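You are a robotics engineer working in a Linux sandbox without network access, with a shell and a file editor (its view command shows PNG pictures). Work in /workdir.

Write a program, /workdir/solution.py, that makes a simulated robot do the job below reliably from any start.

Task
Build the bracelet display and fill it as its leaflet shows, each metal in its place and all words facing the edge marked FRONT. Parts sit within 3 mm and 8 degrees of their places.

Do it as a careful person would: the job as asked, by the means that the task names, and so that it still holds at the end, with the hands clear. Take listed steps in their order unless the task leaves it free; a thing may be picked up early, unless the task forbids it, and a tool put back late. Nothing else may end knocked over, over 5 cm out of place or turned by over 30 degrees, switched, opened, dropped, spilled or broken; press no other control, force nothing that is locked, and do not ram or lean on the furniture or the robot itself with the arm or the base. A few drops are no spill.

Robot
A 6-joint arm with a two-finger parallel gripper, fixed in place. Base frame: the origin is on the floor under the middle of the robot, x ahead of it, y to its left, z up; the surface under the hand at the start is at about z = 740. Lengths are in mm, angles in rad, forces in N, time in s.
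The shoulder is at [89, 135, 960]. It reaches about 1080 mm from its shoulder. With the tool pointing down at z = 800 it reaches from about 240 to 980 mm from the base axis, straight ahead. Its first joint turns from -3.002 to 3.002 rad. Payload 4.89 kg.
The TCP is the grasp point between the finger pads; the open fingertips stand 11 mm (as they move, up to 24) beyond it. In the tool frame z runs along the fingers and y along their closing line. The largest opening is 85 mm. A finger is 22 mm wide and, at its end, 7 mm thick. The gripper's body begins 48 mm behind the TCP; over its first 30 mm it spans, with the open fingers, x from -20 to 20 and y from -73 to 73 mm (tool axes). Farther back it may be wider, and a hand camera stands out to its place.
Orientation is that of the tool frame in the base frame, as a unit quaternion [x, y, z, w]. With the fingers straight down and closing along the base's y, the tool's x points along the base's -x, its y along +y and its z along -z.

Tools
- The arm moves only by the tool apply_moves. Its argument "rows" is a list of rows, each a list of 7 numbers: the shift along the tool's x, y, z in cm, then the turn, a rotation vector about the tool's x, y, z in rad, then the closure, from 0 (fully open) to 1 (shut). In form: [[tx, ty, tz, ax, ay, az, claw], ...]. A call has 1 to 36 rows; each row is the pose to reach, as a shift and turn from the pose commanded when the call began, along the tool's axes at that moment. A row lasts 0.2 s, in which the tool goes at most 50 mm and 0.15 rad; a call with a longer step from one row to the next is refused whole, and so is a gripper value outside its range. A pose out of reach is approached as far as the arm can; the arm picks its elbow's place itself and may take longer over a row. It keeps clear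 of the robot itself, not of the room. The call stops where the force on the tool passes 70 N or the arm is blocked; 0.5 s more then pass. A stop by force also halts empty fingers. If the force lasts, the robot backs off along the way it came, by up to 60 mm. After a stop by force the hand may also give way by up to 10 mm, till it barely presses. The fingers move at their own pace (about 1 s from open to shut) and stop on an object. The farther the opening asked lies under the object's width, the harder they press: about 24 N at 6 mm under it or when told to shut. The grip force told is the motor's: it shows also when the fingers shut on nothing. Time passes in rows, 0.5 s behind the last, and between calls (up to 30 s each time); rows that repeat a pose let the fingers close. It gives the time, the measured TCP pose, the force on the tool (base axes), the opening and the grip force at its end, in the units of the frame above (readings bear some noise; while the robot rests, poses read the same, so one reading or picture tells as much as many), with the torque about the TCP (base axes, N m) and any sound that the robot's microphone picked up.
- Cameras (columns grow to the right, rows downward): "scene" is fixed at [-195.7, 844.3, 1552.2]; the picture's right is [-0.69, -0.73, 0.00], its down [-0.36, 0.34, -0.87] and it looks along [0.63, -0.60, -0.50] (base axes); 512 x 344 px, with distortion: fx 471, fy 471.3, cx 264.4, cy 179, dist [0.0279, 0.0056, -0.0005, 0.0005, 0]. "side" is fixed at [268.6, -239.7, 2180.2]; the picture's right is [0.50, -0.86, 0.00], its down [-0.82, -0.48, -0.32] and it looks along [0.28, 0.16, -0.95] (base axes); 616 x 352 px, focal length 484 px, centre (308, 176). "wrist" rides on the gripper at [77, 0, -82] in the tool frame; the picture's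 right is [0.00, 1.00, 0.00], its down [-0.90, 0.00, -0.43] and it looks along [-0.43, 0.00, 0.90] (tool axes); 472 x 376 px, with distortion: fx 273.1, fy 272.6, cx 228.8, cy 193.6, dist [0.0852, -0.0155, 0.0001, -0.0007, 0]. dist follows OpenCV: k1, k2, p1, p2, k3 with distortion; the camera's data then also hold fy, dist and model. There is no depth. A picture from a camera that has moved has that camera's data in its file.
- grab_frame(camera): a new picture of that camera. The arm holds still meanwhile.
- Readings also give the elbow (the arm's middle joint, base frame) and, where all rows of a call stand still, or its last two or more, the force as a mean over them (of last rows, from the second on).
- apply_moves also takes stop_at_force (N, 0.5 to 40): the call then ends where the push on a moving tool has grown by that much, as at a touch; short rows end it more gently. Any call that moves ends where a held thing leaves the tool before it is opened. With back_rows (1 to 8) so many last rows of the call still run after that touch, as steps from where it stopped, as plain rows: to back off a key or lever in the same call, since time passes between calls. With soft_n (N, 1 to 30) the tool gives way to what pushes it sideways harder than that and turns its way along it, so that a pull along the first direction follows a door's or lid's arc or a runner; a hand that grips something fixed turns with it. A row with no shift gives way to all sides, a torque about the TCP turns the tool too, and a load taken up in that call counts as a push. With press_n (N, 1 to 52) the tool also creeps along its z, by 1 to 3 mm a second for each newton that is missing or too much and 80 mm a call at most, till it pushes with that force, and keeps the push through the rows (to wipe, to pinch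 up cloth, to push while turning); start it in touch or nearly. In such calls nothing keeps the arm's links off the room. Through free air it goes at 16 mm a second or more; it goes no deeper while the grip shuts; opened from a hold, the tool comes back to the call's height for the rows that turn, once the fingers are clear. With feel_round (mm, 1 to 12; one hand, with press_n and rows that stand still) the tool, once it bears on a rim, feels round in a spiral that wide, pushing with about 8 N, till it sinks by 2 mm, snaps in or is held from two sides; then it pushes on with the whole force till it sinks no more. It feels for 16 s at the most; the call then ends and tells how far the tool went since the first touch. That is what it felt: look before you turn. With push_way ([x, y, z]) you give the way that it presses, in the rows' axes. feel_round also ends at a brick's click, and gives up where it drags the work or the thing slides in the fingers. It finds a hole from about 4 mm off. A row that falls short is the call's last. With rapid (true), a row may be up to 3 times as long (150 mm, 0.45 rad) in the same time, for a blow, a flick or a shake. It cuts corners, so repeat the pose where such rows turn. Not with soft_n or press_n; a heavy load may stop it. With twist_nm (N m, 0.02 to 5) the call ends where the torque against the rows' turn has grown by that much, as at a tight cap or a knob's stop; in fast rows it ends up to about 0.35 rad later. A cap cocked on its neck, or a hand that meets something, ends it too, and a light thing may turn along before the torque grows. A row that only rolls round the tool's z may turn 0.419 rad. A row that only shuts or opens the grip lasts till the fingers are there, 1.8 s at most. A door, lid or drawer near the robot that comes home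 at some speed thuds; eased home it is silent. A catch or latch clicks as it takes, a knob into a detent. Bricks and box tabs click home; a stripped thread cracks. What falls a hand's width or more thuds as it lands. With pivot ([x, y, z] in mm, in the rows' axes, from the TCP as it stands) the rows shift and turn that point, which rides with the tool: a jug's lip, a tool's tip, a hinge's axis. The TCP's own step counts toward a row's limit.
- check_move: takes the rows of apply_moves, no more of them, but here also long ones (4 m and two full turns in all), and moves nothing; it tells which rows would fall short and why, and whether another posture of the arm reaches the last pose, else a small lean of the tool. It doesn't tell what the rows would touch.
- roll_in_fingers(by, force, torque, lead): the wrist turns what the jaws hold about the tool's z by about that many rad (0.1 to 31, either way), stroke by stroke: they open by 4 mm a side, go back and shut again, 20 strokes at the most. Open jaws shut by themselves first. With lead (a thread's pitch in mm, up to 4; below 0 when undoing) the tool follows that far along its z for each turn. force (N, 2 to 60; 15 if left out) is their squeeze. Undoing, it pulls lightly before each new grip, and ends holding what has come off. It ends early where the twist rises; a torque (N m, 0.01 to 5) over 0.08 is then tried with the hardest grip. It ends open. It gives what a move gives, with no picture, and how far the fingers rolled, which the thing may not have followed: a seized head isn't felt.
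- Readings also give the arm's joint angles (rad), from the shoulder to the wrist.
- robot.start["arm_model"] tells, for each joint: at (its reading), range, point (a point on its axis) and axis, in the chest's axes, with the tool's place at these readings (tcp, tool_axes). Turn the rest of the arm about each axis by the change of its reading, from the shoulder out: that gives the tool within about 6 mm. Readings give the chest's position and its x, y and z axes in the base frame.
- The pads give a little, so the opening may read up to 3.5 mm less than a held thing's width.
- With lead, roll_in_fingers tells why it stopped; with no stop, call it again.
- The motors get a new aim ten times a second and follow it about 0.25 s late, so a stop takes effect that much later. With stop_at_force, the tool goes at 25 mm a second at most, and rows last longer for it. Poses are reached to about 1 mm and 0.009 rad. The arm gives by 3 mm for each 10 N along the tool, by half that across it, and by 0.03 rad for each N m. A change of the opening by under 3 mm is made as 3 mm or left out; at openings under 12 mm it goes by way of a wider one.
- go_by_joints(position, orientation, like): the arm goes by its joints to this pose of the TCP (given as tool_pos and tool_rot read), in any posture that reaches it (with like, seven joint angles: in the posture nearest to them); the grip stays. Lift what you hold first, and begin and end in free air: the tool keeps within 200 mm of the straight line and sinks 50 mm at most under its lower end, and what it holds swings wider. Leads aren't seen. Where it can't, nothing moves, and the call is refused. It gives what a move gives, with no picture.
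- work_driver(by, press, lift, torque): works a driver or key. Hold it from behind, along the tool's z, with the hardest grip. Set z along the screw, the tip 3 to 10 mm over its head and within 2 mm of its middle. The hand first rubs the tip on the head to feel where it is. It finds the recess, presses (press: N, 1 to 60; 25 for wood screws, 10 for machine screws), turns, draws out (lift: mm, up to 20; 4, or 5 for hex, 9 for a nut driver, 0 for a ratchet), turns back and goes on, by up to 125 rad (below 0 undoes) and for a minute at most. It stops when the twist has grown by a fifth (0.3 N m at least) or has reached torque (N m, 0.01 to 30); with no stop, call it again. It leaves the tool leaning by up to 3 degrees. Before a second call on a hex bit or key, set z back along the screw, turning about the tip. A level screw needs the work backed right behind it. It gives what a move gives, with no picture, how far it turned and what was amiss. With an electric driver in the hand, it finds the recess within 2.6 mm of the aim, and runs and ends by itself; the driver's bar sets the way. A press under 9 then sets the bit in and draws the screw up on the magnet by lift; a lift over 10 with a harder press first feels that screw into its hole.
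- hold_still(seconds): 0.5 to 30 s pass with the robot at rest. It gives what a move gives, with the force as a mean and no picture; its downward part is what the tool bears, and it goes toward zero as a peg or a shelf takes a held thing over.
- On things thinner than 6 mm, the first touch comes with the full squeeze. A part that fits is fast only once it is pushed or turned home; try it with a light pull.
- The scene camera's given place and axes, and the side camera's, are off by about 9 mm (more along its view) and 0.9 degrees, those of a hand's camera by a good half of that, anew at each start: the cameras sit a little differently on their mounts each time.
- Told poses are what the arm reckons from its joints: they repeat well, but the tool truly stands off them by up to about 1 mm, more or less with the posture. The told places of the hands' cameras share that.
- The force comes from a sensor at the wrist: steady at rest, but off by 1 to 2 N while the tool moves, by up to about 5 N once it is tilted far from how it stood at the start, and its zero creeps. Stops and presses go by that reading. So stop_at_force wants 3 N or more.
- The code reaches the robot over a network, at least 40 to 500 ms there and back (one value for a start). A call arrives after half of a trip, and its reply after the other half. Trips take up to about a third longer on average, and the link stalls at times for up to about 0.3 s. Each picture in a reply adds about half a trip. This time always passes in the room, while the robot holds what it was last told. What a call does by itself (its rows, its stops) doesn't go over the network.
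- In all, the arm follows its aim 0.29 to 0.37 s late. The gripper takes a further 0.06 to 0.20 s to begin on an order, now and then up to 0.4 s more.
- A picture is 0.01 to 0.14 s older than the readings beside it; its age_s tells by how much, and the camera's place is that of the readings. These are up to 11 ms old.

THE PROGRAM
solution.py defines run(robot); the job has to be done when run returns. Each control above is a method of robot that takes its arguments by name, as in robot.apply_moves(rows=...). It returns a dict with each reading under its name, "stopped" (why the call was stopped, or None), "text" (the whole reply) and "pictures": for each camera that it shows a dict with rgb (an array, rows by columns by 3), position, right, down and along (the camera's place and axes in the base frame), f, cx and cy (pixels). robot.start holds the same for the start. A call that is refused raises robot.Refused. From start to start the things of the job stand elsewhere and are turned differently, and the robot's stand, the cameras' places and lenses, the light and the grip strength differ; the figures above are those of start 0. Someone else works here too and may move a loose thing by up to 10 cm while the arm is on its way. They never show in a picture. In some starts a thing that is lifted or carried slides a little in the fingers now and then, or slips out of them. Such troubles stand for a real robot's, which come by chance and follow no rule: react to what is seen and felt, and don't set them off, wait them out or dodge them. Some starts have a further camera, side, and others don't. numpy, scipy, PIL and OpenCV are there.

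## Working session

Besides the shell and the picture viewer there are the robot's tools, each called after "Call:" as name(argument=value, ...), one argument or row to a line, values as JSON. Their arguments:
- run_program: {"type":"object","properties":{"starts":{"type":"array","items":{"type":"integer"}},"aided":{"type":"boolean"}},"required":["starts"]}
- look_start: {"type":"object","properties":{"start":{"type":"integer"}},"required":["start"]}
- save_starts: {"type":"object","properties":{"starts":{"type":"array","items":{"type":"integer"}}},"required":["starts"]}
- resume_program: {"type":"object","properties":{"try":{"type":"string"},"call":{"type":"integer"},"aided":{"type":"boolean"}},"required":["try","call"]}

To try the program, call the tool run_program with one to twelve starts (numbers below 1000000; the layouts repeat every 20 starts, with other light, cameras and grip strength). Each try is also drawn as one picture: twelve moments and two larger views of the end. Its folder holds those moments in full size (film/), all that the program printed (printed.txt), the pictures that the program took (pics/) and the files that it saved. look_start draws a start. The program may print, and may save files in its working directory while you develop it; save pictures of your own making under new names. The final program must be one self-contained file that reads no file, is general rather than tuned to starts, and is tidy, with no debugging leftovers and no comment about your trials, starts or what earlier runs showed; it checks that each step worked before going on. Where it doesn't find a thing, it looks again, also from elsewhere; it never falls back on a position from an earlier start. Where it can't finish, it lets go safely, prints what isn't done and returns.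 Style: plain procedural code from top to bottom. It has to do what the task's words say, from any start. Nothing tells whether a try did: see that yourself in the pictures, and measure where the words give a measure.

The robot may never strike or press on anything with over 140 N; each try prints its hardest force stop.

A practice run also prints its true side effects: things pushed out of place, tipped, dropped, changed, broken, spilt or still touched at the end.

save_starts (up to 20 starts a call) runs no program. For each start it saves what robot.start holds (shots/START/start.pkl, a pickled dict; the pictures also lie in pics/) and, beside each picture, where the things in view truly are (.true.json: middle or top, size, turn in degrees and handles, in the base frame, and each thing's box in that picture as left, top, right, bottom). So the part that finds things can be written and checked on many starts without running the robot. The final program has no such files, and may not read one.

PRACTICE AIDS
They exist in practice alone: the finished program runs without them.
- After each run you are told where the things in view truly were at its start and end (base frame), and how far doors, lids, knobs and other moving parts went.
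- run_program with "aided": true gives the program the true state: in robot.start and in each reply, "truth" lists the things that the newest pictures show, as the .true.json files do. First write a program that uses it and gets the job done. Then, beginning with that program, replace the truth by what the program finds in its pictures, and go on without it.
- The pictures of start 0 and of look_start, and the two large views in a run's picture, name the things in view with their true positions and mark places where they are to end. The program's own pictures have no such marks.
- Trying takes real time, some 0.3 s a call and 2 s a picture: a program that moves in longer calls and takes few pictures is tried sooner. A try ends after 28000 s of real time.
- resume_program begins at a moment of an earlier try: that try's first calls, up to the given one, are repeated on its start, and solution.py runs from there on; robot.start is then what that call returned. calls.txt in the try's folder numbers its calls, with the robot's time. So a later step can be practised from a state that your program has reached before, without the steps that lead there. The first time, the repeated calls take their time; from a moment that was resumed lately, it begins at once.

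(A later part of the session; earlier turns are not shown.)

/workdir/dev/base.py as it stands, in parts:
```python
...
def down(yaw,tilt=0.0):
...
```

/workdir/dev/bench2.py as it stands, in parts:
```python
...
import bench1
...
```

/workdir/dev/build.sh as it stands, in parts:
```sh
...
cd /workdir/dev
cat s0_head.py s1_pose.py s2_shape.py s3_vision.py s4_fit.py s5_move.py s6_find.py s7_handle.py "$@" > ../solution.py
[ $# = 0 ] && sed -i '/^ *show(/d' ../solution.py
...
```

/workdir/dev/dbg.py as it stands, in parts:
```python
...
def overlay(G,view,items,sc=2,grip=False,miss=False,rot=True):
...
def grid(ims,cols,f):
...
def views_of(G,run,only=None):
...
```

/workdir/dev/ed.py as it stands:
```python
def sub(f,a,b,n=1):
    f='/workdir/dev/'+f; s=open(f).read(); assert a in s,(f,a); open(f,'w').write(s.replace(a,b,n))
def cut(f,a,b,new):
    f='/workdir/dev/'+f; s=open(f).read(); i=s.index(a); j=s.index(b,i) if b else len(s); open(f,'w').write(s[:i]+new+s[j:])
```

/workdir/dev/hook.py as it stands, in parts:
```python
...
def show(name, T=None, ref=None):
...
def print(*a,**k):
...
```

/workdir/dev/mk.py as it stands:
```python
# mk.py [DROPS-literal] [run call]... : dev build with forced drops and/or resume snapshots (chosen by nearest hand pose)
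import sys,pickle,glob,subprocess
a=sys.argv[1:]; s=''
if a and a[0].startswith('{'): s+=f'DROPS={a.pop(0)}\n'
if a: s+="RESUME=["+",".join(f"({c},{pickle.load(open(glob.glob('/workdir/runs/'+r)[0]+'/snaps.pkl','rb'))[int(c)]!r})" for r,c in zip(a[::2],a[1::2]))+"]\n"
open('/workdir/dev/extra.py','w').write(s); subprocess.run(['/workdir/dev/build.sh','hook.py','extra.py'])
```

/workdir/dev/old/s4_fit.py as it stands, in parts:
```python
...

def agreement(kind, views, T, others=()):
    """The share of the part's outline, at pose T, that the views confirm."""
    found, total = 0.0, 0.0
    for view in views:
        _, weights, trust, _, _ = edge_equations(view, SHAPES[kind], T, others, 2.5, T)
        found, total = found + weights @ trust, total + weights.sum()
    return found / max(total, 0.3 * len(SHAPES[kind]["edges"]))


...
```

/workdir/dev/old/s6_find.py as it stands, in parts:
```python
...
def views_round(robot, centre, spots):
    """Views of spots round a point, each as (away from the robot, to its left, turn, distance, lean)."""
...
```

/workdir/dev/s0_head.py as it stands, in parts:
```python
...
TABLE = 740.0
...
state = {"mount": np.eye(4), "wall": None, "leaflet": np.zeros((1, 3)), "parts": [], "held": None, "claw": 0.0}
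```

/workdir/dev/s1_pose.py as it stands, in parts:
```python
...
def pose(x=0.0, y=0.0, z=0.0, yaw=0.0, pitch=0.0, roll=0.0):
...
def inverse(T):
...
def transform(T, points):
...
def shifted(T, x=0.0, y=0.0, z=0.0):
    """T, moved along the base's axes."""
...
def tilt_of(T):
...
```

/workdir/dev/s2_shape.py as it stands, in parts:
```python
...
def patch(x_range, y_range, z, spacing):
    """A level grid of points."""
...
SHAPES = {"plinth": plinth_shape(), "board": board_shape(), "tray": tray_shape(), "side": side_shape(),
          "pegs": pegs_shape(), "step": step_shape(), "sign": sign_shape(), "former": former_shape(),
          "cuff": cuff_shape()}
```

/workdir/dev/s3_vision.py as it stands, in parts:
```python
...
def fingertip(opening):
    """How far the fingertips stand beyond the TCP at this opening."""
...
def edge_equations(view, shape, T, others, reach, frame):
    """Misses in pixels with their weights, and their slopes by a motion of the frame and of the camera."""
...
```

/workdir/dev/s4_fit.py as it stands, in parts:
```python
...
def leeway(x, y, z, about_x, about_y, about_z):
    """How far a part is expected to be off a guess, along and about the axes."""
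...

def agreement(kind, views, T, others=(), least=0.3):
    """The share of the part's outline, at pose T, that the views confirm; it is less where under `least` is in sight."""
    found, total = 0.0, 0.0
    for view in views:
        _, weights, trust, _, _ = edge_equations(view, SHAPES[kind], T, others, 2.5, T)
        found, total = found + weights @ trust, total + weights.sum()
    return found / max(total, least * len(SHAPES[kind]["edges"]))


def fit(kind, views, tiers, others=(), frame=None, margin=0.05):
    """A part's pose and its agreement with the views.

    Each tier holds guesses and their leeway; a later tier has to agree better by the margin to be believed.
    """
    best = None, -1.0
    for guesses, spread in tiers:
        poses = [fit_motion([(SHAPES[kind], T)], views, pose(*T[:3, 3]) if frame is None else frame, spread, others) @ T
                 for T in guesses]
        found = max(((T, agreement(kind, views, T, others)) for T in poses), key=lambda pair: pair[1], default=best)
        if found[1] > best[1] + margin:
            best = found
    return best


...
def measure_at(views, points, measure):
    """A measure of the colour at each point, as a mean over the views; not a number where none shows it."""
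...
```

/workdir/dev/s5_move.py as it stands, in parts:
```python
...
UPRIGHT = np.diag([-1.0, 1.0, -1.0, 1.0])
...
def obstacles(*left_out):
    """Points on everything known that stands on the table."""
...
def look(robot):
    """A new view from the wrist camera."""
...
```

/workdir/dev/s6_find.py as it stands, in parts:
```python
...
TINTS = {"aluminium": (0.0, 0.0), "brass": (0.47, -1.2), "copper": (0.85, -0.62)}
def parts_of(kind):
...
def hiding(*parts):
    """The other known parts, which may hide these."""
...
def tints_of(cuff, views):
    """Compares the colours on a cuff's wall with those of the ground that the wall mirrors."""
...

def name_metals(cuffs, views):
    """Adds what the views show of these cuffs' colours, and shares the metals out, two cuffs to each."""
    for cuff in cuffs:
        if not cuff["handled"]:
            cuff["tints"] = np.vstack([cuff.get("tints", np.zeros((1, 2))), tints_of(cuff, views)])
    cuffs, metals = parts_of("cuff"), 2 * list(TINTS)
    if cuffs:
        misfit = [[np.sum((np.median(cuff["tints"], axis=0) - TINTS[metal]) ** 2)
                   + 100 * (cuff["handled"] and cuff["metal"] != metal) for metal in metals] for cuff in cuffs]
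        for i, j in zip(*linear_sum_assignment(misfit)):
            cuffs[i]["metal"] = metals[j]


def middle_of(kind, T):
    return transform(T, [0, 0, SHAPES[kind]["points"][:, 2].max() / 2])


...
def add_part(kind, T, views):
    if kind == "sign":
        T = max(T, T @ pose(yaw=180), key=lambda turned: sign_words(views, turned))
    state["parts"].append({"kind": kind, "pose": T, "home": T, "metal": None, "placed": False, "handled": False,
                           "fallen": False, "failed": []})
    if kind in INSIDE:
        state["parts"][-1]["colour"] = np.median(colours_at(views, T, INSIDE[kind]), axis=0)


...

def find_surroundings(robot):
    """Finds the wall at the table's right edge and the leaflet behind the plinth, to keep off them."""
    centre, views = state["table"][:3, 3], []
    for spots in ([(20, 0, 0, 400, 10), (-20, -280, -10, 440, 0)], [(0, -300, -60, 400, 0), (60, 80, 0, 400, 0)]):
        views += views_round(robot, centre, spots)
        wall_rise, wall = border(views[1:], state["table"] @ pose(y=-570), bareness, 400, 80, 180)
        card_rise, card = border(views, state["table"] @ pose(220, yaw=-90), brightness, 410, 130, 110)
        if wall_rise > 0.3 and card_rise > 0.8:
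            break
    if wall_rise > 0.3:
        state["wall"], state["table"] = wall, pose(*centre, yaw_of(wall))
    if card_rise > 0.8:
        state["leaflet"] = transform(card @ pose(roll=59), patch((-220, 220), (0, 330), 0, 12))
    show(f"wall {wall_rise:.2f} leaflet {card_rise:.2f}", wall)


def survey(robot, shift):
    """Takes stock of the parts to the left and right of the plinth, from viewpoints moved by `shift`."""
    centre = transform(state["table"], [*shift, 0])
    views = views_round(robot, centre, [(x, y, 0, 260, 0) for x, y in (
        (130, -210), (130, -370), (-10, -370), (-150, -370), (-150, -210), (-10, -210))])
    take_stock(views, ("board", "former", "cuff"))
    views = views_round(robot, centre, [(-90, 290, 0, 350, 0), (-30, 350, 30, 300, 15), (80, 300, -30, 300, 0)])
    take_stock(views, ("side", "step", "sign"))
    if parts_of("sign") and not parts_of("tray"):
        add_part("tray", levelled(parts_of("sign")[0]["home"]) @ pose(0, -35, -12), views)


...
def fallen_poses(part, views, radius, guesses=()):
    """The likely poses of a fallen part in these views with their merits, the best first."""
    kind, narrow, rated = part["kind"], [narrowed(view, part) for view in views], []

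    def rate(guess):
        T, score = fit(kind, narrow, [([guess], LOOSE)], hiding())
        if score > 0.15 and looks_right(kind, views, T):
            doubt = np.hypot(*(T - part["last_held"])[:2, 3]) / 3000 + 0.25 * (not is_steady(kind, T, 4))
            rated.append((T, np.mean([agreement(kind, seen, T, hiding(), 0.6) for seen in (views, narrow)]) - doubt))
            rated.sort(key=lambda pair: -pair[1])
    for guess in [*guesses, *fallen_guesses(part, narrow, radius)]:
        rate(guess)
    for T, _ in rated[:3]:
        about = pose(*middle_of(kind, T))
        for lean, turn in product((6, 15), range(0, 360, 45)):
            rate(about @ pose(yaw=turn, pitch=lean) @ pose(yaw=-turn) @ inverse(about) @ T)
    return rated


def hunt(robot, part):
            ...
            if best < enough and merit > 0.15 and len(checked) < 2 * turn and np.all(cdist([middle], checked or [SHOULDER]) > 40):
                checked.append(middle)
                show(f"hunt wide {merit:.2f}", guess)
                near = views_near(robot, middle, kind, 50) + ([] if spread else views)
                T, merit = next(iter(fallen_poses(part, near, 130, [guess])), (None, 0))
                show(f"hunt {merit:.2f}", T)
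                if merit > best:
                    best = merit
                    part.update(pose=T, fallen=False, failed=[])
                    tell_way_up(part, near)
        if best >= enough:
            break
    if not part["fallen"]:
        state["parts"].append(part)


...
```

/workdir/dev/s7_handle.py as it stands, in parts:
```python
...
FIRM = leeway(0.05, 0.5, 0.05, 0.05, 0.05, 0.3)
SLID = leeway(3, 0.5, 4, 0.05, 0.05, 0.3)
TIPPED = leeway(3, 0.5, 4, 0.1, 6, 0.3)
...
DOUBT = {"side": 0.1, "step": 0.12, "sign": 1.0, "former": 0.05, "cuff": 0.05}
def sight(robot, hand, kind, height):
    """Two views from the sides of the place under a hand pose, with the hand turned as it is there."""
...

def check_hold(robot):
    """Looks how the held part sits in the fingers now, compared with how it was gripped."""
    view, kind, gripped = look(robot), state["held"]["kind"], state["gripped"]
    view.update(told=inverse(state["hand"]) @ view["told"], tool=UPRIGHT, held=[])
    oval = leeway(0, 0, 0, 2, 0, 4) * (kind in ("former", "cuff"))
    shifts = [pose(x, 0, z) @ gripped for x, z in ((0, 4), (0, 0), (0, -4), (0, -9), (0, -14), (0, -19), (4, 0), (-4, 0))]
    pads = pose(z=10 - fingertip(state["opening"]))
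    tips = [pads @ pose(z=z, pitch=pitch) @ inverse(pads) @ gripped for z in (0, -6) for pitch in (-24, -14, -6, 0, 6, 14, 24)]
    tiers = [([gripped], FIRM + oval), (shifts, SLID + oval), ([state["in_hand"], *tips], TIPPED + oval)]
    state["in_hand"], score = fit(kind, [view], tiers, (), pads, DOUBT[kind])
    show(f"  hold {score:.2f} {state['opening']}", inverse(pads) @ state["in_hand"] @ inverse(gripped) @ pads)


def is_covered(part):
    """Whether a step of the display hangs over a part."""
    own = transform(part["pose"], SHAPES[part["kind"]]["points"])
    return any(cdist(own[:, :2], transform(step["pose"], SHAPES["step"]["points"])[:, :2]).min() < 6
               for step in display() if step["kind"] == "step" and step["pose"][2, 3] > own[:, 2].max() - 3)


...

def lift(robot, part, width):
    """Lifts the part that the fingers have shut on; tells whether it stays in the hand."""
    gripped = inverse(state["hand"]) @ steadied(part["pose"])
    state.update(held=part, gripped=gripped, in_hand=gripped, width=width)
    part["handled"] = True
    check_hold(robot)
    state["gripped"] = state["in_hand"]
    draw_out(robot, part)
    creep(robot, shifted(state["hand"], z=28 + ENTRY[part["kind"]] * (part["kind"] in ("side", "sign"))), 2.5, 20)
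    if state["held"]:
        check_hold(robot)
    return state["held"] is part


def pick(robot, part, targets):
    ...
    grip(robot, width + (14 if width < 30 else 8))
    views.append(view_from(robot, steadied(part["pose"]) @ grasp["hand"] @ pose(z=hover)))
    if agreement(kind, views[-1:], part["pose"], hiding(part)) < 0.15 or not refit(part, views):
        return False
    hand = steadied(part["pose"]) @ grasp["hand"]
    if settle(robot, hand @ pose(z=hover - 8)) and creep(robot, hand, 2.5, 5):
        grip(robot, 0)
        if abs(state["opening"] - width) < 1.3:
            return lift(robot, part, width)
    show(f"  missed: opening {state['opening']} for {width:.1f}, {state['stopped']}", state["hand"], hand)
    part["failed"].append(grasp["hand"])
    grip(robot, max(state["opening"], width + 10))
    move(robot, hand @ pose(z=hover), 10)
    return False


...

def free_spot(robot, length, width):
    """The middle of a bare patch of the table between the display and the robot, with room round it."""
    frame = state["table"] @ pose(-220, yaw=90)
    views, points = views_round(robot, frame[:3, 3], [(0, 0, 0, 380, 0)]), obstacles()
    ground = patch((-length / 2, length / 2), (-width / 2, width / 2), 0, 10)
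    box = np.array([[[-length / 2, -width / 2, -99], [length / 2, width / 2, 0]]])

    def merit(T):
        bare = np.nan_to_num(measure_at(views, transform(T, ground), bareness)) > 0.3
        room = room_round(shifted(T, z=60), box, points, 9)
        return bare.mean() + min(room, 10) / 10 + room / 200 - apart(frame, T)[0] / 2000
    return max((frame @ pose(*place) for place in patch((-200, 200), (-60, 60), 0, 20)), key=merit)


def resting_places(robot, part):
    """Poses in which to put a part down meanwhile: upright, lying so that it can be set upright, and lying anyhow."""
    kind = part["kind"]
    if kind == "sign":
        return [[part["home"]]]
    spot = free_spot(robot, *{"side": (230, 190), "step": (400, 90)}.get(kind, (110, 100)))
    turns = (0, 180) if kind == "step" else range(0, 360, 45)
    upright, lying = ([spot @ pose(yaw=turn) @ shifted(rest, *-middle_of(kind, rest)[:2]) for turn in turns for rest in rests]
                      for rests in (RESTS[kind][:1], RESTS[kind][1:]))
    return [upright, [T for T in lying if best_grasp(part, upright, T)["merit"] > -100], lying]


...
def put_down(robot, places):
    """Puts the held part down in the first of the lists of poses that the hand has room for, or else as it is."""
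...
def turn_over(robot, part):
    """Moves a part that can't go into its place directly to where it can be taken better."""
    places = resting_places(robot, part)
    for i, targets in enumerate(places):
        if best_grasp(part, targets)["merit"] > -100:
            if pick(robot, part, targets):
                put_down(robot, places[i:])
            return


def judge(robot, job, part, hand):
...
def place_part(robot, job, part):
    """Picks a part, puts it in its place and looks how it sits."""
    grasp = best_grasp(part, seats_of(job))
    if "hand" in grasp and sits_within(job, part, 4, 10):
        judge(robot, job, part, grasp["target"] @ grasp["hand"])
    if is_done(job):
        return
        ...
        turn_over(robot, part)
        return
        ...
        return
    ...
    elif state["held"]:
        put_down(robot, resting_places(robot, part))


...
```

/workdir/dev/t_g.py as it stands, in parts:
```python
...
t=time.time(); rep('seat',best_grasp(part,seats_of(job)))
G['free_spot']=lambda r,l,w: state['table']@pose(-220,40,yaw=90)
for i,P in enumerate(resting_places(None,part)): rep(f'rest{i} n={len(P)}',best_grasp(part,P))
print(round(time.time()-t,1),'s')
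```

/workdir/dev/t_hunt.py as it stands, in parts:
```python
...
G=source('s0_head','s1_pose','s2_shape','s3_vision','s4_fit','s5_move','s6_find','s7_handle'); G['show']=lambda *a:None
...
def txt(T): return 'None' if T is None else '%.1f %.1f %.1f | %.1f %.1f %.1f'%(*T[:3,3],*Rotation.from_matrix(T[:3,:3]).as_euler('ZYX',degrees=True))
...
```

View /workdir/pics/a.png

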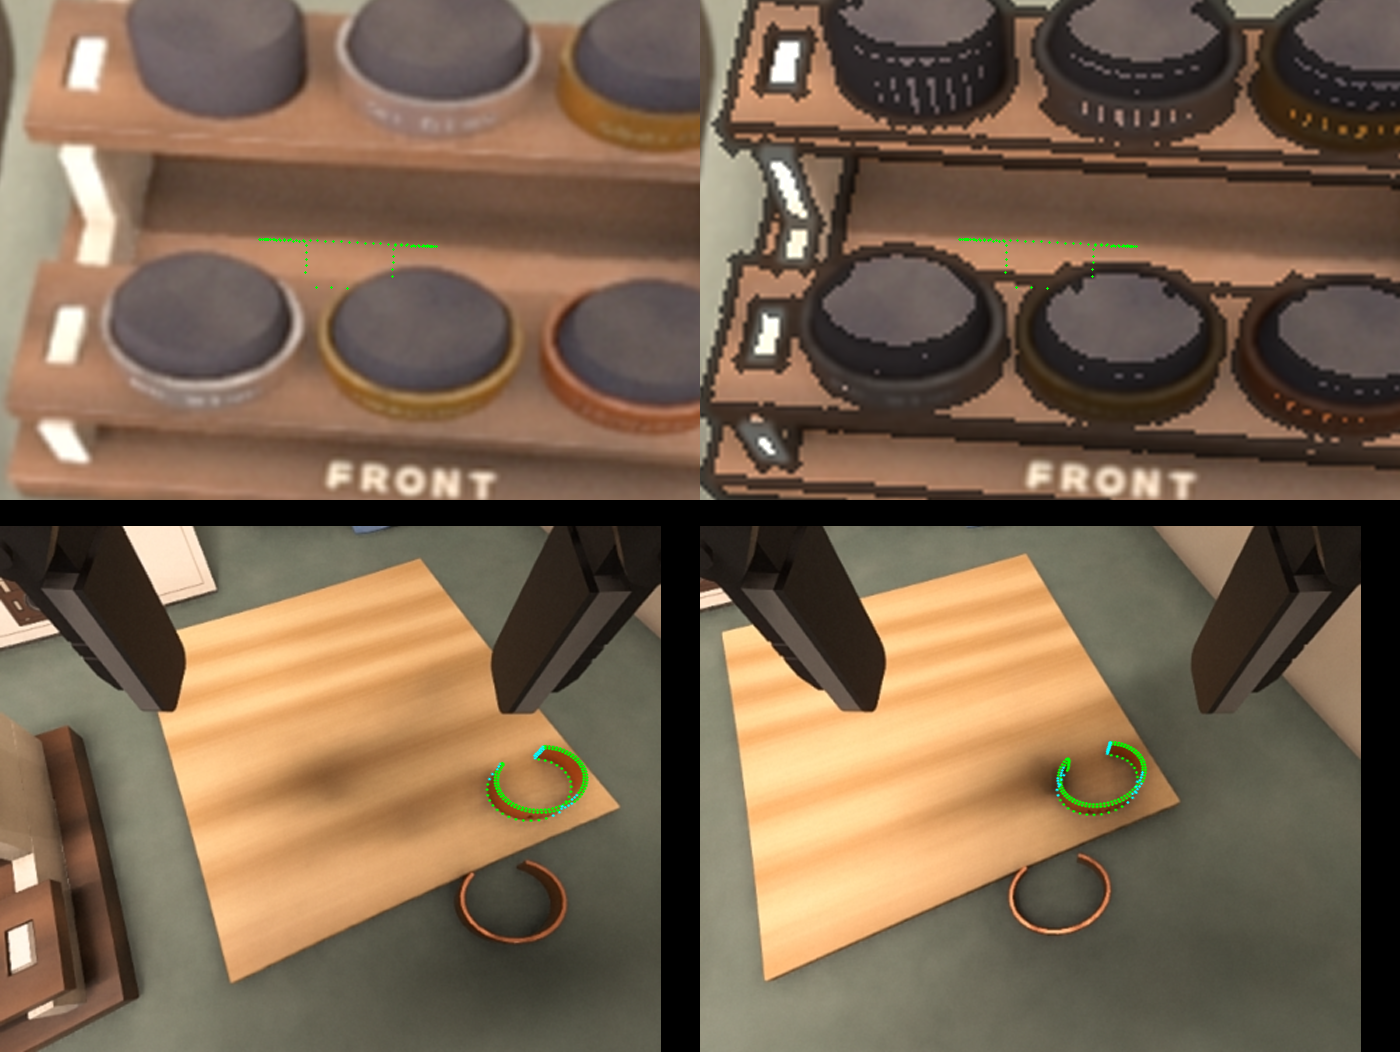

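```bash
cd /workdir/dev; export OMP_NUM_THREADS=1 OPENBLAS_NUM_THREADS=1; python3 - <<'E'
from ed import *
sub('s4_fit.py','''def agreement(kind, views, T, others=(), least=0.3):
    """The share of the part's outline, at pose T, that the views confirm; it is less where under `least` is in sight."""''','''def agreement(kind, views, T, others=()):
    """The share of the part's outline, at pose T, that the views confirm."""''')
sub('s4_fit.py','max(total, least * len(','max(total, 0.3 * len(')
sub('s4_fit.py','def fit(kind','''def weakest_agreement(kind, views, T, others):
    """The agreement in the direction that is confirmed least, which a single line in the pictures can't raise."""
    sums = np.zeros(2)
    for view in views:
        _, weights, trust, _, slopes = edge_equations(view, SHAPES[kind], T, others, 2.5, T)
        normals = slopes[:, :2] / np.linalg.norm(slopes[:, :2], axis=1)[:, None]
        sums += [np.linalg.eigvalsh(normals.T @ (normals * each[:, None]))[0] for each in (weights * trust, weights)]
    return sums[0] / max(sums[1], 0.2 * len(SHAPES[kind]["edges"]))


def fit(kind''')
sub('s6_find.py','np.mean([agreement(kind, seen, T, hiding(), 0.6) for seen in (views, narrow)])','np.mean([weakest_agreement(kind, seen, T, hiding()) for seen in (views, narrow)])')
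sub('s6_find.py','''        for lean, turn in product((6, 15), range(0, 360, 45)):
            rate(about @ pose(yaw=turn, pitch=lean) @ pose(yaw=-turn) @ inverse(about) @ T)
''','''        for turn, nudge in product(range(0, 360, 45), (pose(pitch=6), pose(pitch=15), pose(8, 0, 6), pose(8, 0, -6))):
            rate(about @ pose(yaw=turn) @ nudge @ pose(yaw=-turn) @ inverse(about) @ T)
''')
E
timeout 575 python3 bench2.py 47 1 11 13 14 17 23 28 29 36 48 19
```

```text
1 side ['0.55 OK t0', '0.06 wrong t21', '0.04 wrong t2'] 0 75s
47 cuff ['0.38 OK t12', '0.20 wrong t34', '0.20 wrong t63'] None 76s
13 cuff ['0.68 OK t0', '0.11 wrong t91', '0.04 wrong t63'] 0 35s
14 side ['0.63 OK t0', '-0.03 wrong t14', '-0.04 wrong t90'] 0 75s
11 step ['0.43 OK t171', '0.08 wrong t171', '-0.21 wrong t90'] 172 152s
17 cuff ['0.61 OK t0', '0.46 wrong t0', '0.04 wrong t92'] 0 40s
28 former ['0.39 OK t177'] 180 44s
23 former ['0.72 OK t147', '-0.17 wrong t56'] 148 61s
29 former ['0.30 OK t177', '0.09 wrong t1'] 0 47s
36 former ['0.24 OK t178'] 0 57s
19 cuff ['0.69 OK t0', '0.12 wrong t63', '0.06 wrong t96'] 0 39s
48 step ['0.51 OK t21', '0.20 wrong t22', '-0.01 wrong t96'] 22 93s
```

```bash
cd /workdir/dev; export OMP_NUM_THREADS=1 OPENBLAS_NUM_THREADS=1; cat > e11.py <<'E'
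from ed import *
cut('s6_find.py','def name_metals(','def middle_of(','''def name_metals(seen, views):
    """Adds what the views show of these cuffs' colours, and shares the metals out, two cuffs to each.

    The cuffs just seen count most, and those in place keep their metal.
    """
    for cuff in seen:
        if tilt_of(cuff["pose"]) < 10 and cuff["pose"][2, 3] < TABLE + 12:
            cuff["tints"] = np.vstack([cuff["tints"], tints_of(cuff, views)])
    cuffs, metals = parts_of("cuff"), 2 * list(TINTS)
    if cuffs:
        misfit = [[np.sum((np.median(cuff["tints"], axis=0) - TINTS[metal]) ** 2) * (1 + any(cuff is one for one in seen))
                   + 100 * (cuff["placed"] and cuff["metal"] != metal) for metal in metals] for cuff in cuffs]
        for i, j in zip(*linear_sum_assignment(misfit)):
            cuffs[i]["metal"] = metals[j]


''')
sub('s6_find.py','''"fallen": False, "failed": []})''','''"fallen": False, "failed": [], "tints": np.zeros((1, 2))})''')
sub('s6_find.py','part.update(pose=T, fallen=False, failed=[])','part.update(pose=T, fallen=False, failed=[], tints=np.median(part["tints"], axis=0)[None])')
cut('s7_handle.py','def check_hold(','def is_covered(','''def has_twisted():
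    """Whether the held part has turned between the pads, which changes the opening on an oval."""
    return abs(state["opening"] - state["width"]) > 1


def check_hold(robot):
    """Looks how the held part sits in the fingers now, compared with how it was gripped."""
    view, kind = look(robot), state["held"]["kind"]
    view.update(told=inverse(state["hand"]) @ view["told"], tool=UPRIGHT, held=[])
    oval, pads = leeway(0, 0, 0, 2, 0, 4) * (kind in ("former", "cuff")), pose(z=10 - fingertip(state["opening"]))
    if has_twisted():
        twists = [pads @ pose(0, 0, *slip) @ inverse(pads) @ state["in_hand"]
                  for slip in product((0, -6), range(-36, 37, 12), (-12, 0, 12))]
        state["gripped"], _ = fit(kind, [view], [(twists, TIPPED + 2 * oval)], (), pads)
        state["width"] = state["opening"]
        show(f"  twisted {_:.2f}", inverse(pads) @ state["gripped"] @ inverse(state["in_hand"]) @ pads)
    gripped = state["gripped"]
    shifts = [pose(x, 0, z) @ gripped for x, z in ((0, 4), (0, 0), (0, -4), (0, -9), (0, -14), (0, -19), (4, 0), (-4, 0))]
    tips = [pads @ pose(z=z, pitch=pitch) @ inverse(pads) @ gripped for z in (0, -6) for pitch in (-24, -14, -6, 0, 6, 14, 24)]
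    tiers = [([gripped], FIRM + oval), (shifts, SLID + oval), ([state["in_hand"], *tips], TIPPED + oval)]
    state["in_hand"], score = fit(kind, [view], tiers, (), pads, DOUBT[kind])
    show(f"  hold {score:.2f} {state['opening']}", inverse(pads) @ state["in_hand"] @ inverse(gripped) @ pads)


''')
sub('s7_handle.py','def lift(robot, part, width):','def lift(robot, part):')
sub('s7_handle.py','in_hand=gripped, width=width)','in_hand=gripped, width=state["opening"])')
sub('s7_handle.py','return lift(robot, part, width)','return lift(robot, part)')
cut('s7_handle.py','def free_spot(','    ground = patch((-length','''def free_spot(length, width):
    """The middle of a bare patch of the table between the display and the robot, with room round it."""
    frame, points = state["table"] @ pose(-220, yaw=90), obstacles()
''')
sub('s7_handle.py','measure_at(views, transform(T, ground)','measure_at(state["front_views"], transform(T, ground)')
sub('s7_handle.py','def resting_places(robot, part):','def resting_places(part):')
sub('s7_handle.py','free_spot(robot, *','free_spot(*')
sub('s7_handle.py','    places = resting_places(robot, part)\n','    look_in_front(robot)\n    places = resting_places(part)\n')
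sub('s7_handle.py','resting_places(robot, part))','resting_places(part))')
sub('s6_find.py','def survey(','''def look_in_front(robot):
    """Looks at the table between the display and the robot, where parts can be put down."""
    state["front_views"] = views_round(robot, transform(state["table"], [-220, 0, 0]), [(0, 0, 0, 380, 0)])


def survey(''')
sub('s7_handle.py','        find_surroundings(robot)\n','        find_surroundings(robot)\n        look_in_front(robot)\n')
sub('s7_handle.py','''                put_down(robot, places[i:])
            return
''','''                put_down(robot, places[i:])
            return
    part.update(fallen=True, last_held=part["pose"])
''')
sub('s7_handle.py','''to where it can be taken better."""''','''to where it can be taken better.

    Where the hand has no way to take it, it is sought anew.
    """''')
E
python3 e11.py; cat > t_tw.py <<'E'
from t_hunt import *
import warnings; warnings.simplefilter('ignore')
L=views_of(G,'/workdir/runs/023_start9',range(269,287))
state.update(L[271]['state']); state['width']=55.4
def sh(n,T=None,r=None): print(n,txt(T))
G['show']=sh; ims=[]
for i in (271,272,273,276,277,286):
    v=L[i]; state['opening']=v['opening']; state['hand']=v['tool']@UPRIGHT
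    G['look']=lambda r:dict(v); print(i); check_hold(None); ims.append(overlay(G,v,[(SHAPES['cuff'],state['hand']@state['in_hand'])],2.2)[80:520,300:800])
grid(ims,3,'../pics/a.png')
E
python3 t_tw.py
```

```text
271
  twisted 0.59 -0.3 -0.7 -6.3 | -1.1 -10.4 -1.0
  hold 0.61 51.5 -0.0 -0.1 -0.0 | -0.1 0.0 0.1
272
  hold 0.57 51.5 0.0 -0.1 -0.0 | -0.0 0.0 0.2
273
  twisted 0.49 1.2 0.6 -0.6 | -8.8 -5.5 -2.4
  hold 0.51 49.5 -0.0 0.1 -0.0 | 0.3 0.0 -0.4
276
  hold 0.49 49.5 -0.0 0.2 -0.0 | 0.0 0.0 -0.5
277
  hold 0.52 49.5 -0.3 0.2 0.8 | -1.1 1.9 0.3
286
  hold 0.55 49.5 -0.5 0.2 0.5 | -1.6 0.0 0.0
```

View /workdir/pics/a.png

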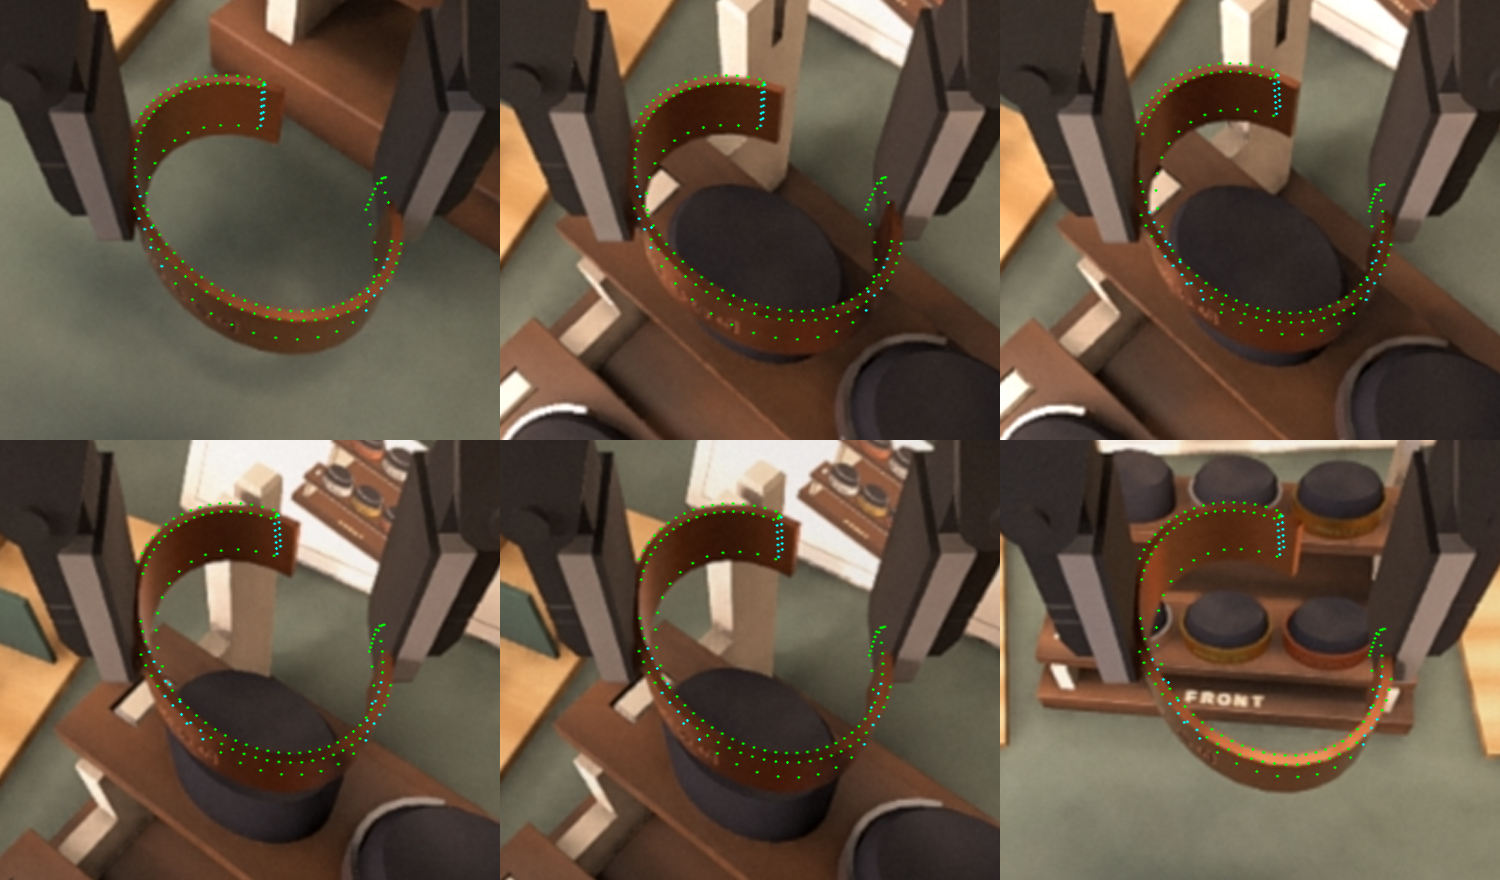

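```bash
cd /workdir/dev; export OMP_NUM_THREADS=1 OPENBLAS_NUM_THREADS=1; python3 - <<'E'
from ed import *
cut('s7_handle.py','def has_twisted(','def check_hold(','''def twisted_holds():
    """Poses in the hand, near the last one, at which a part that has turned between the pads fills the opening."""
    kind = state["held"]["kind"]
    middle, holds = pose(*middle_of(kind, state["in_hand"])), []
    for yaw in range(-90, 91, 4):
        T = middle @ pose(yaw=yaw) @ inverse(middle) @ state["in_hand"]
        across = transform(T, SHAPES[kind]["points"])[:, 1]
        holds.append((abs(np.ptp(across) - state["opening"]) + abs(yaw) / 40, shifted(T, y=-(across.max() + across.min()) / 2)))
    return [pose(x, 0, z, pitch=pitch) @ T for _, T in sorted(holds, key=lambda pair: pair[0])[:4]
            for x, z, pitch in product(range(-12, 13, 4), (0, -5), (-12, 0, 12))]


''')
cut('s7_handle.py','    if has_twisted():','        state["width"] = state','''    if abs(state["opening"] - state["width"]) > 1:
        state["gripped"], _ = fit(kind, [view], [(twisted_holds(), TIPPED + oval / 2)], (), pads)
''')
E
python3 t_tw.py
```

```text
271
  twisted 0.75 -4.1 -0.3 -0.8 | -13.4 0.1 -0.0
  hold 0.76 51.5 -0.0 0.0 -0.0 | 0.1 -0.0 -0.0
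272
  hold 0.68 51.5 0.0 0.0 0.0 | 0.3 -0.0 -0.0
273
  twisted 0.67 1.6 -0.4 -0.4 | -7.6 -3.4 -0.0
  hold 0.67 49.5 -0.0 0.0 -0.0 | -0.3 0.0 -0.1
276
  hold 0.66 49.5 -0.0 0.1 -0.0 | -0.2 0.0 -0.2
277
  hold 0.66 49.5 -0.0 0.1 -0.0 | -0.3 0.0 -0.2
286
  hold 0.70 49.5 -0.4 -0.0 0.5 | -2.0 0.0 0.4
```

View /workdir/pics/a.png

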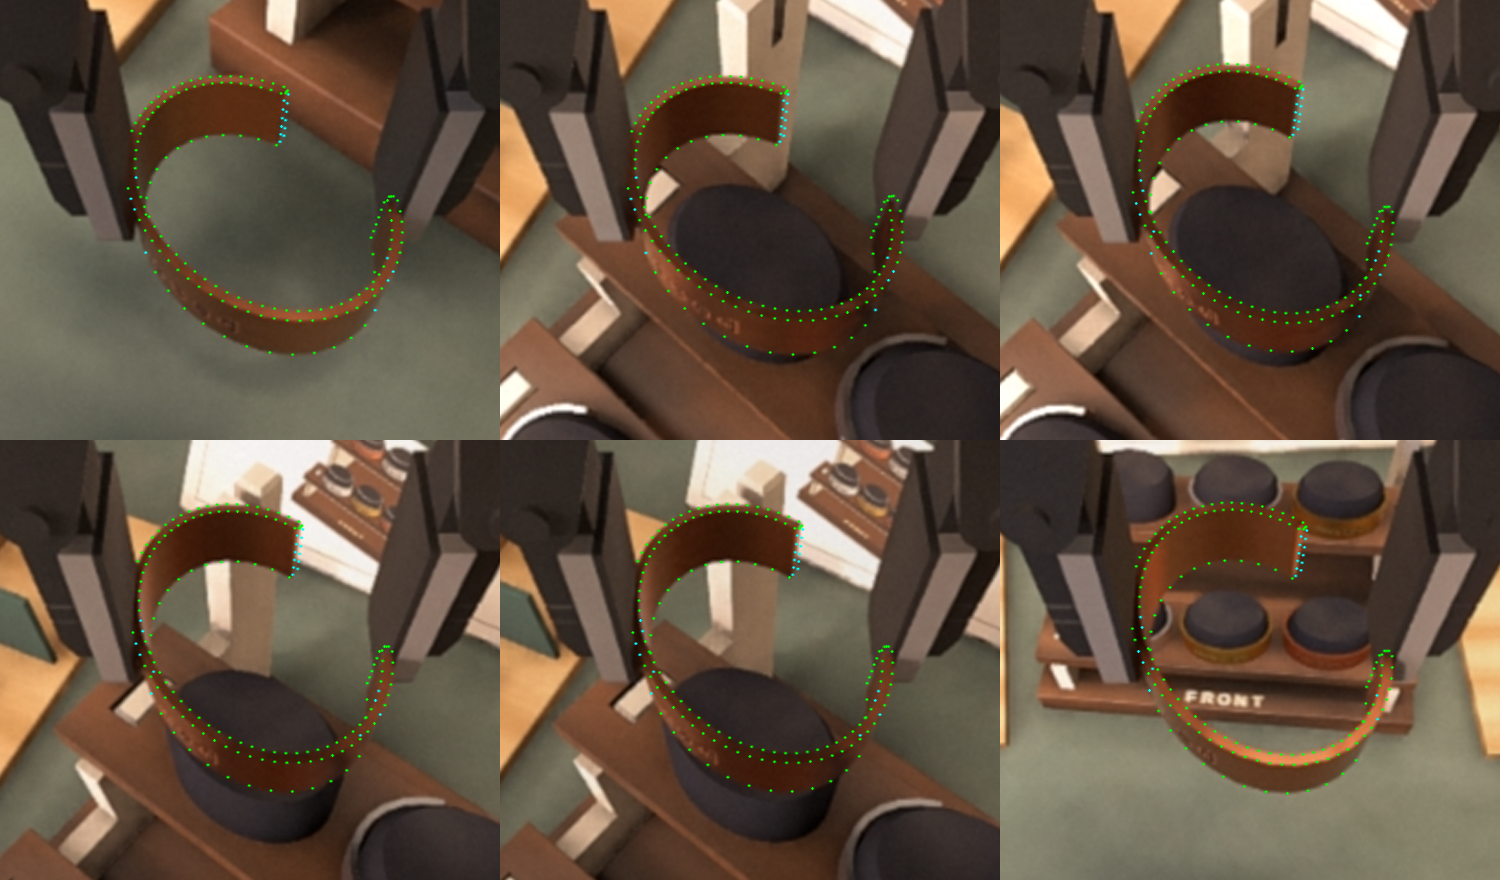

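```bash
cd /workdir/dev; python3 - <<'E'
from ed import *
sub('s7_handle.py','    if abs(state["opening"] - state["width"]) > 1:','    if oval.any() and abs(state["opening"] - state["width"]) > 1:')
sub('s7_handle.py','at which a part that has turned between','at which an oval that has turned between')
sub('t_g.py',"lambda r,l,w:","lambda l,w:"); sub('t_g.py','resting_places(None,part)','resting_places(part)')
E
python3 mk.py; python3 -m pyflakes ../solution.py 2>/dev/null | head
```

```text
1879 ../solution.py
```

Call:
run_program(
  starts=[25,26,29,30,31,32],
)

```text
start 25: the program ran to its end; ended at 2051 s after 1244 calls; force stops 0; side effects: none; picture: runs/025_start25/film.png
truly, at the start (base frame, mm): display plinth middle [481.0, 475.0, 749.0], turned -43.0 degrees; stepped side middle [372.0, 776.0, 815.0], turned 45.0 degrees; cuff former middle [692.0, 400.0, 761.0], turned -168.0 degrees; aluminium wide cuff middle [575.0, 242.0, 753.0], turned -118.0 degrees; stepped side middle [402.0, 806.0, 815.0], turned 45.0 degrees; cuff former middle [771.0, 311.0, 761.0], turned -45.0 degrees; brass wide cuff middle [634.0, 172.0, 752.0], turned 74.0 degrees; cuff former middle [843.0, 236.0, 761.0], turned -39.0 degrees; cuff former middle [884.0, 297.0, 761.0], turned -45.0 degrees; display step middle [294.0, 696.0, 766.0], turned -45.0 degrees; cuff former middle [760.0, 447.0, 761.0], turned 27.0 degrees; copper wide cuff middle [783.0, 196.0, 755.0], turned -45.0 degrees; display step middle [237.0, 640.0, 766.0], turned -45.0 degrees; cuff former middle [820.0, 360.0, 761.0], turned -45.0 degrees; aluminium wide cuff middle [656.0, 324.0, 755.0], turned -45.0 degrees; brass wide cuff middle [720.0, 260.0, 755.0], turned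 -45.0 degrees
truly, at the end (base frame, mm): display plinth middle [481.0, 475.0, 749.0], turned -43.0 degrees; stepped side middle [564.0, 398.0, 809.0], turned -43.0 degrees; cuff former middle [442.0, 433.0, 806.0], turned 137.0 degrees; stepped side middle [399.0, 552.0, 809.0], turned -43.0 degrees; cuff former middle [446.0, 537.0, 842.0], turned 137.0 degrees; brass wide cuff middle [545.0, 442.0, 836.0], turned -42.0 degrees; cuff former middle [491.0, 386.0, 806.0], turned 137.0 degrees; cuff former middle [392.0, 479.0, 806.0], turned 137.0 degrees; display step middle [497.0, 491.0, 828.0], turned 137.0 degrees; cuff former middle [546.0, 445.0, 842.0], turned -43.0 degrees; copper wide cuff middle [445.0, 536.0, 836.0], turned -43.0 degrees; display step middle [442.0, 432.0, 792.0], turned 137.0 degrees; cuff former middle [496.0, 491.0, 842.0], turned 138.0 degrees; aluminium wide cuff middle [390.0, 477.0, 800.0], turned -43.0 degrees; brass wide cuff middle [441.0, 431.0, 800.0], turned -43.0 degrees; copper wide cuff middle [491.0, 384.0, 800.0], turned -43.0 degrees
Not done: sign
cpu 349

start 26: the program ran to its end; ended at 1698 s after 971 calls; force stops 0; side effects: none; picture: runs/025_start26/film.png
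truly, at the start (base frame, mm): display plinth middle [664.0, -102.0, 749.0], turned 8.0 degrees; stepped side middle [759.0, 190.0, 815.0], turned -5.0 degrees; cuff former middle [715.0, -335.0, 761.0], turned -90.0 degrees; aluminium wide cuff middle [450.0, -318.0, 747.0], turned 34.0 degrees; stepped side middle [801.0, 186.0, 815.0], turned -5.0 degrees; cuff former middle [715.0, -425.0, 761.0], turned -90.0 degrees; brass wide cuff middle [572.0, -391.0, 755.0], turned 24.0 degrees; cuff former middle [715.0, -515.0, 761.0], turned -90.0 degrees; cuff former middle [785.0, -515.0, 761.0], turned -90.0 degrees; display step middle [647.0, 198.0, 766.0], turned -95.0 degrees; cuff former middle [798.0, -350.0, 761.0], turned 103.0 degrees; copper wide cuff middle [594.0, -530.0, 755.0], turned -80.0 degrees; display step middle [567.0, 205.0, 766.0], turned -95.0 degrees; cuff former middle [785.0, -425.0, 761.0], turned -90.0 degrees; aluminium wide cuff middle [642.0, -319.0, 755.0], turned 172.0 degrees; brass wide cuff middle [643.0, -425.0, 755.0], turned -90.0 degrees
truly, at the end (base frame, mm): display plinth middle [664.0, -102.0, 749.0], turned 8.0 degrees; stepped side middle [552.0, -118.0, 809.0], turned 8.0 degrees; cuff former middle [728.0, -70.0, 842.0], turned -172.0 degrees; aluminium wide cuff middle [605.0, -169.0, 800.0], turned 6.0 degrees; stepped side middle [775.0, -86.0, 809.0], turned 8.0 degrees; cuff former middle [672.0, -159.0, 806.0], turned -171.0 degrees; brass wide cuff middle [673.0, -160.0, 800.0], turned 7.0 degrees; cuff former middle [605.0, -168.0, 806.0], turned -172.0 degrees; cuff former middle [593.0, -89.0, 842.0], turned -172.0 degrees; display step middle [661.0, -80.0, 828.0], turned -172.0 degrees; cuff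 former middle [661.0, -80.0, 842.0], turned 8.0 degrees; copper wide cuff middle [594.0, -91.0, 836.0], turned 5.0 degrees; display step middle [672.0, -158.0, 792.0], turned -172.0 degrees; cuff former middle [739.0, -149.0, 806.0], turned -172.0 degrees; aluminium wide cuff middle [661.0, -82.0, 836.0], turned 9.0 degrees; brass wide cuff middle [729.0, -72.0, 836.0], turned 9.0 degrees
The display is built and filled.
cpu 153

start 29: the program ran to its end; ended at 4029 s after 2385 calls; force stops 0; side effects: none; picture: runs/025_start29/film.png
truly, at the start (base frame, mm): display plinth middle [522.0, 498.0, 749.0], turned -52.0 degrees; stepped side middle [354.0, 796.0, 815.0], turned 53.0 degrees; cuff former middle [707.0, 375.0, 761.0], turned -45.0 degrees; aluminium wide cuff middle [583.0, 145.0, 747.0], turned -103.0 degrees; stepped side middle [380.0, 829.0, 815.0], turned 53.0 degrees; cuff former middle [771.0, 311.0, 761.0], turned -45.0 degrees; brass wide cuff middle [670.0, 211.0, 755.0], turned -45.0 degrees; cuff former middle [849.0, 232.0, 761.0], turned -112.0 degrees; cuff former middle [943.0, 305.0, 758.0], turned 132.0 degrees; display step middle [286.0, 707.0, 766.0], turned -37.0 degrees; cuff former middle [757.0, 424.0, 761.0], turned -45.0 degrees; copper wide cuff middle [783.0, 196.0, 755.0], turned -45.0 degrees; display step middle [238.0, 643.0, 766.0], turned -37.0 degrees; cuff former middle [855.0, 354.0, 761.0], turned -105.0 degrees; aluminium wide cuff middle [656.0, 324.0, 755.0], turned -45.0 degrees; brass wide cuff middle [720.0, 260.0, 755.0], turned -45.0 degrees
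truly, at the end (base frame, mm): 
The step slipped out of the fingers.
The former slipped out of the fingers.
Not done: right former of the lower step; left former of the upper step; middle former of the upper step; right former o
cpu 562

start 30: the program ran to its end; ended at 4390 s after 2344 calls; force stops 0; side effects: none; picture: runs/025_start30/film.png
truly, at the start (base frame, mm): display plinth middle [470.0, 433.0, 749.0], turned -42.0 degrees; stepped side middle [316.0, 765.0, 815.0], turned 54.0 degrees; cuff former middle [672.0, 339.0, 761.0], turned -45.0 degrees; aluminium wide cuff middle [529.0, 132.0, 747.0], turned -101.0 degrees; stepped side middle [341.0, 799.0, 815.0], turned 54.0 degrees; cuff former middle [718.0, 277.0, 761.0], turned -56.0 degrees; brass wide cuff middle [611.0, 28.0, 747.0], turned 148.0 degrees; cuff former middle [829.0, 181.0, 761.0], turned -25.0 degrees; cuff former middle [893.0, 264.0, 761.0], turned 19.0 degrees; display step middle [250.0, 674.0, 766.0], turned -36.0 degrees; cuff former middle [758.0, 390.0, 761.0], turned 121.0 degrees; copper wide cuff middle [748.0, 161.0, 755.0], turned -45.0 degrees; display step middle [203.0, 610.0, 766.0], turned -36.0 degrees; cuff former middle [818.0, 305.0, 761.0], turned -48.0 degrees; aluminium wide cuff middle [591.0, 261.0, 755.0], turned 173.0 degrees; brass wide cuff middle [684.0, 225.0, 755.0], turned -45.0 degrees
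truly, at the end (base frame, mm): display plinth middle [470.0, 433.0, 749.0], turned -42.0 degrees; stepped side middle [554.0, 357.0, 809.0], turned -42.0 degrees; cuff former middle [486.0, 450.0, 842.0], turned 138.0 degrees; aluminium wide cuff middle [529.0, 132.0, 747.0], turned -101.0 degrees; stepped side middle [387.0, 509.0, 809.0], turned -42.0 degrees; cuff former middle [327.0, 276.0, 760.0], turned -91.0 degrees; brass wide cuff middle [611.0, 28.0, 747.0], turned 148.0 degrees; cuff former middle [431.0, 391.0, 806.0], turned 138.0 degrees; cuff former middle [482.0, 345.0, 806.0], turned -42.0 degrees; display step middle [486.0, 450.0, 828.0], turned 138.0 degrees; cuff former middle [381.0, 437.0, 806.0], turned -42.0 degrees; copper wide cuff middle [748.0, 161.0, 755.0], turned -45.0 degrees; display step middle [431.0, 391.0, 792.0], turned -42.0 degrees; cuff former middle [435.0, 496.0, 842.0], turned 138.0 degrees; aluminium wide cuff middle [591.0, 261.0, 755.0], turned 173.0 degrees; brass wide cuff middle [685.0, 225.0, 755.0], turned -45.0 degrees
The step slipped out of the fingers.
The former slipped out of the fingers.
The former slipped out of the fingers.
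Not done: right former of the upper step; aluminium cuff on the left former of the lower step; aluminium cuff on the mid
cpu 765

start 31: the program ran to its end; ended at 2075 s after 1048 calls; force stops 0; side effects: none; picture: runs/025_start31/film.png
truly, at the start (base frame, mm): display plinth middle [575.0, 361.0, 749.0], turned 43.0 degrees; stepped side middle [406.0, 675.0, 815.0], turned 45.0 degrees; cuff former middle [721.0, 294.0, 761.0], turned -11.0 degrees; aluminium wide cuff middle [638.0, 34.0, 747.0], turned 25.0 degrees; stepped side middle [436.0, 705.0, 815.0], turned 45.0 degrees; cuff former middle [806.0, 205.0, 761.0], turned -45.0 degrees; brass wide cuff middle [706.0, 104.0, 755.0], turned -45.0 degrees; cuff former middle [870.0, 141.0, 761.0], turned -45.0 degrees; cuff former middle [928.0, 220.0, 761.0], turned -112.0 degrees; display step middle [327.0, 596.0, 766.0], turned -45.0 degrees; cuff former middle [795.0, 346.0, 761.0], turned 137.0 degrees; copper wide cuff middle [847.0, 66.0, 755.0], turned -114.0 degrees; display step middle [270.0, 539.0, 766.0], turned -45.0 degrees; cuff former middle [871.0, 274.0, 761.0], turned -75.0 degrees; aluminium wide cuff middle [639.0, 210.0, 755.0], turned 121.0 degrees; brass wide cuff middle [738.0, 151.0, 755.0], turned 135.0 degrees
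truly, at the end (base frame, mm): display plinth middle [575.0, 361.0, 749.0], turned 43.0 degrees; stepped side middle [658.0, 437.0, 809.0], turned 43.0 degrees; cuff former middle [610.0, 423.0, 842.0], turned -137.0 degrees; aluminium wide cuff middle [566.0, 271.0, 800.0], turned 42.0 degrees; stepped side middle [492.0, 284.0, 809.0], turned 43.0 degrees; cuff former middle [509.0, 331.0, 842.0], turned -138.0 degrees; brass wide cuff middle [616.0, 317.0, 800.0], turned 44.0 degrees; cuff former middle [665.0, 365.0, 806.0], turned -137.0 degrees; cuff former middle [565.0, 273.0, 806.0], turned -136.0 degrees; display step middle [559.0, 377.0, 828.0], turned -137.0 degrees; cuff former middle [560.0, 377.0, 842.0], turned 42.0 degrees; copper wide cuff middle [667.0, 363.0, 800.0], turned 43.0 degrees; display step middle [615.0, 319.0, 792.0], turned -137.0 degrees; cuff former middle [614.0, 319.0, 806.0], turned -137.0 degrees; aluminium wide cuff middle [561.0, 375.0, 836.0], turned 43.0 degrees; brass wide cuff middle [610.0, 422.0, 836.0], turned 44.0 degrees
The display is built and filled.
cpu 157

start 32: the program ran to its end; ended at 1566 s after 1009 calls; force stops 0; side effects: none; picture: runs/025_start32/film.png
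truly, at the start (base frame, mm): display plinth middle [522.0, 420.0, 749.0], turned -35.0 degrees; stepped side middle [337.0, 734.0, 815.0], turned 54.0 degrees; cuff former middle [707.0, 304.0, 761.0], turned -45.0 degrees; aluminium wide cuff middle [607.0, 204.0, 755.0], turned -45.0 degrees; stepped side middle [362.0, 769.0, 815.0], turned 54.0 degrees; cuff former middle [771.0, 240.0, 761.0], turned -45.0 degrees; brass wide cuff middle [490.0, 190.0, 747.0], turned 72.0 degrees; cuff former middle [747.0, 13.0, 759.0], turned -151.0 degrees; cuff former middle [915.0, 255.0, 759.0], turned 9.0 degrees; display step middle [273.0, 643.0, 766.0], turned -36.0 degrees; cuff former middle [757.0, 354.0, 761.0], turned -45.0 degrees; copper wide cuff middle [783.0, 126.0, 755.0], turned -45.0 degrees; display step middle [226.0, 578.0, 766.0], turned -36.0 degrees; cuff former middle [882.0, 145.0, 759.0], turned -12.0 degrees; aluminium wide cuff middle [656.0, 253.0, 755.0], turned -45.0 degrees; brass wide cuff middle [720.0, 189.0, 755.0], turned -45.0 degrees
truly, at the end (base frame, mm): display plinth middle [522.0, 420.0, 749.0], turned -36.0 degrees; stepped side middle [614.0, 355.0, 809.0], turned -36.0 degrees; cuff former middle [434.0, 414.0, 806.0], turned 144.0 degrees; aluminium wide cuff middle [535.0, 438.0, 836.0], turned -35.0 degrees; stepped side middle [430.0, 486.0, 809.0], turned -36.0 degrees; cuff former middle [545.0, 335.0, 806.0], turned 144.0 degrees; brass wide cuff middle [489.0, 373.0, 800.0], turned -37.0 degrees; cuff former middle [591.0, 400.0, 842.0], turned 145.0 degrees; cuff former middle [481.0, 479.0, 842.0], turned -36.0 degrees; display step middle [536.0, 439.0, 828.0], turned 144.0 degrees; cuff former middle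 [489.0, 374.0, 806.0], turned 144.0 degrees; copper wide cuff middle [544.0, 333.0, 800.0], turned -37.0 degrees; display step middle [489.0, 375.0, 792.0], turned 144.0 degrees; cuff former middle [536.0, 440.0, 842.0], turned -36.0 degrees; aluminium wide cuff middle [433.0, 413.0, 800.0], turned -36.0 degrees; brass wide cuff middle [590.0, 399.0, 836.0], turned -35.0 degrees
The display is built and filled.
cpu 166
```

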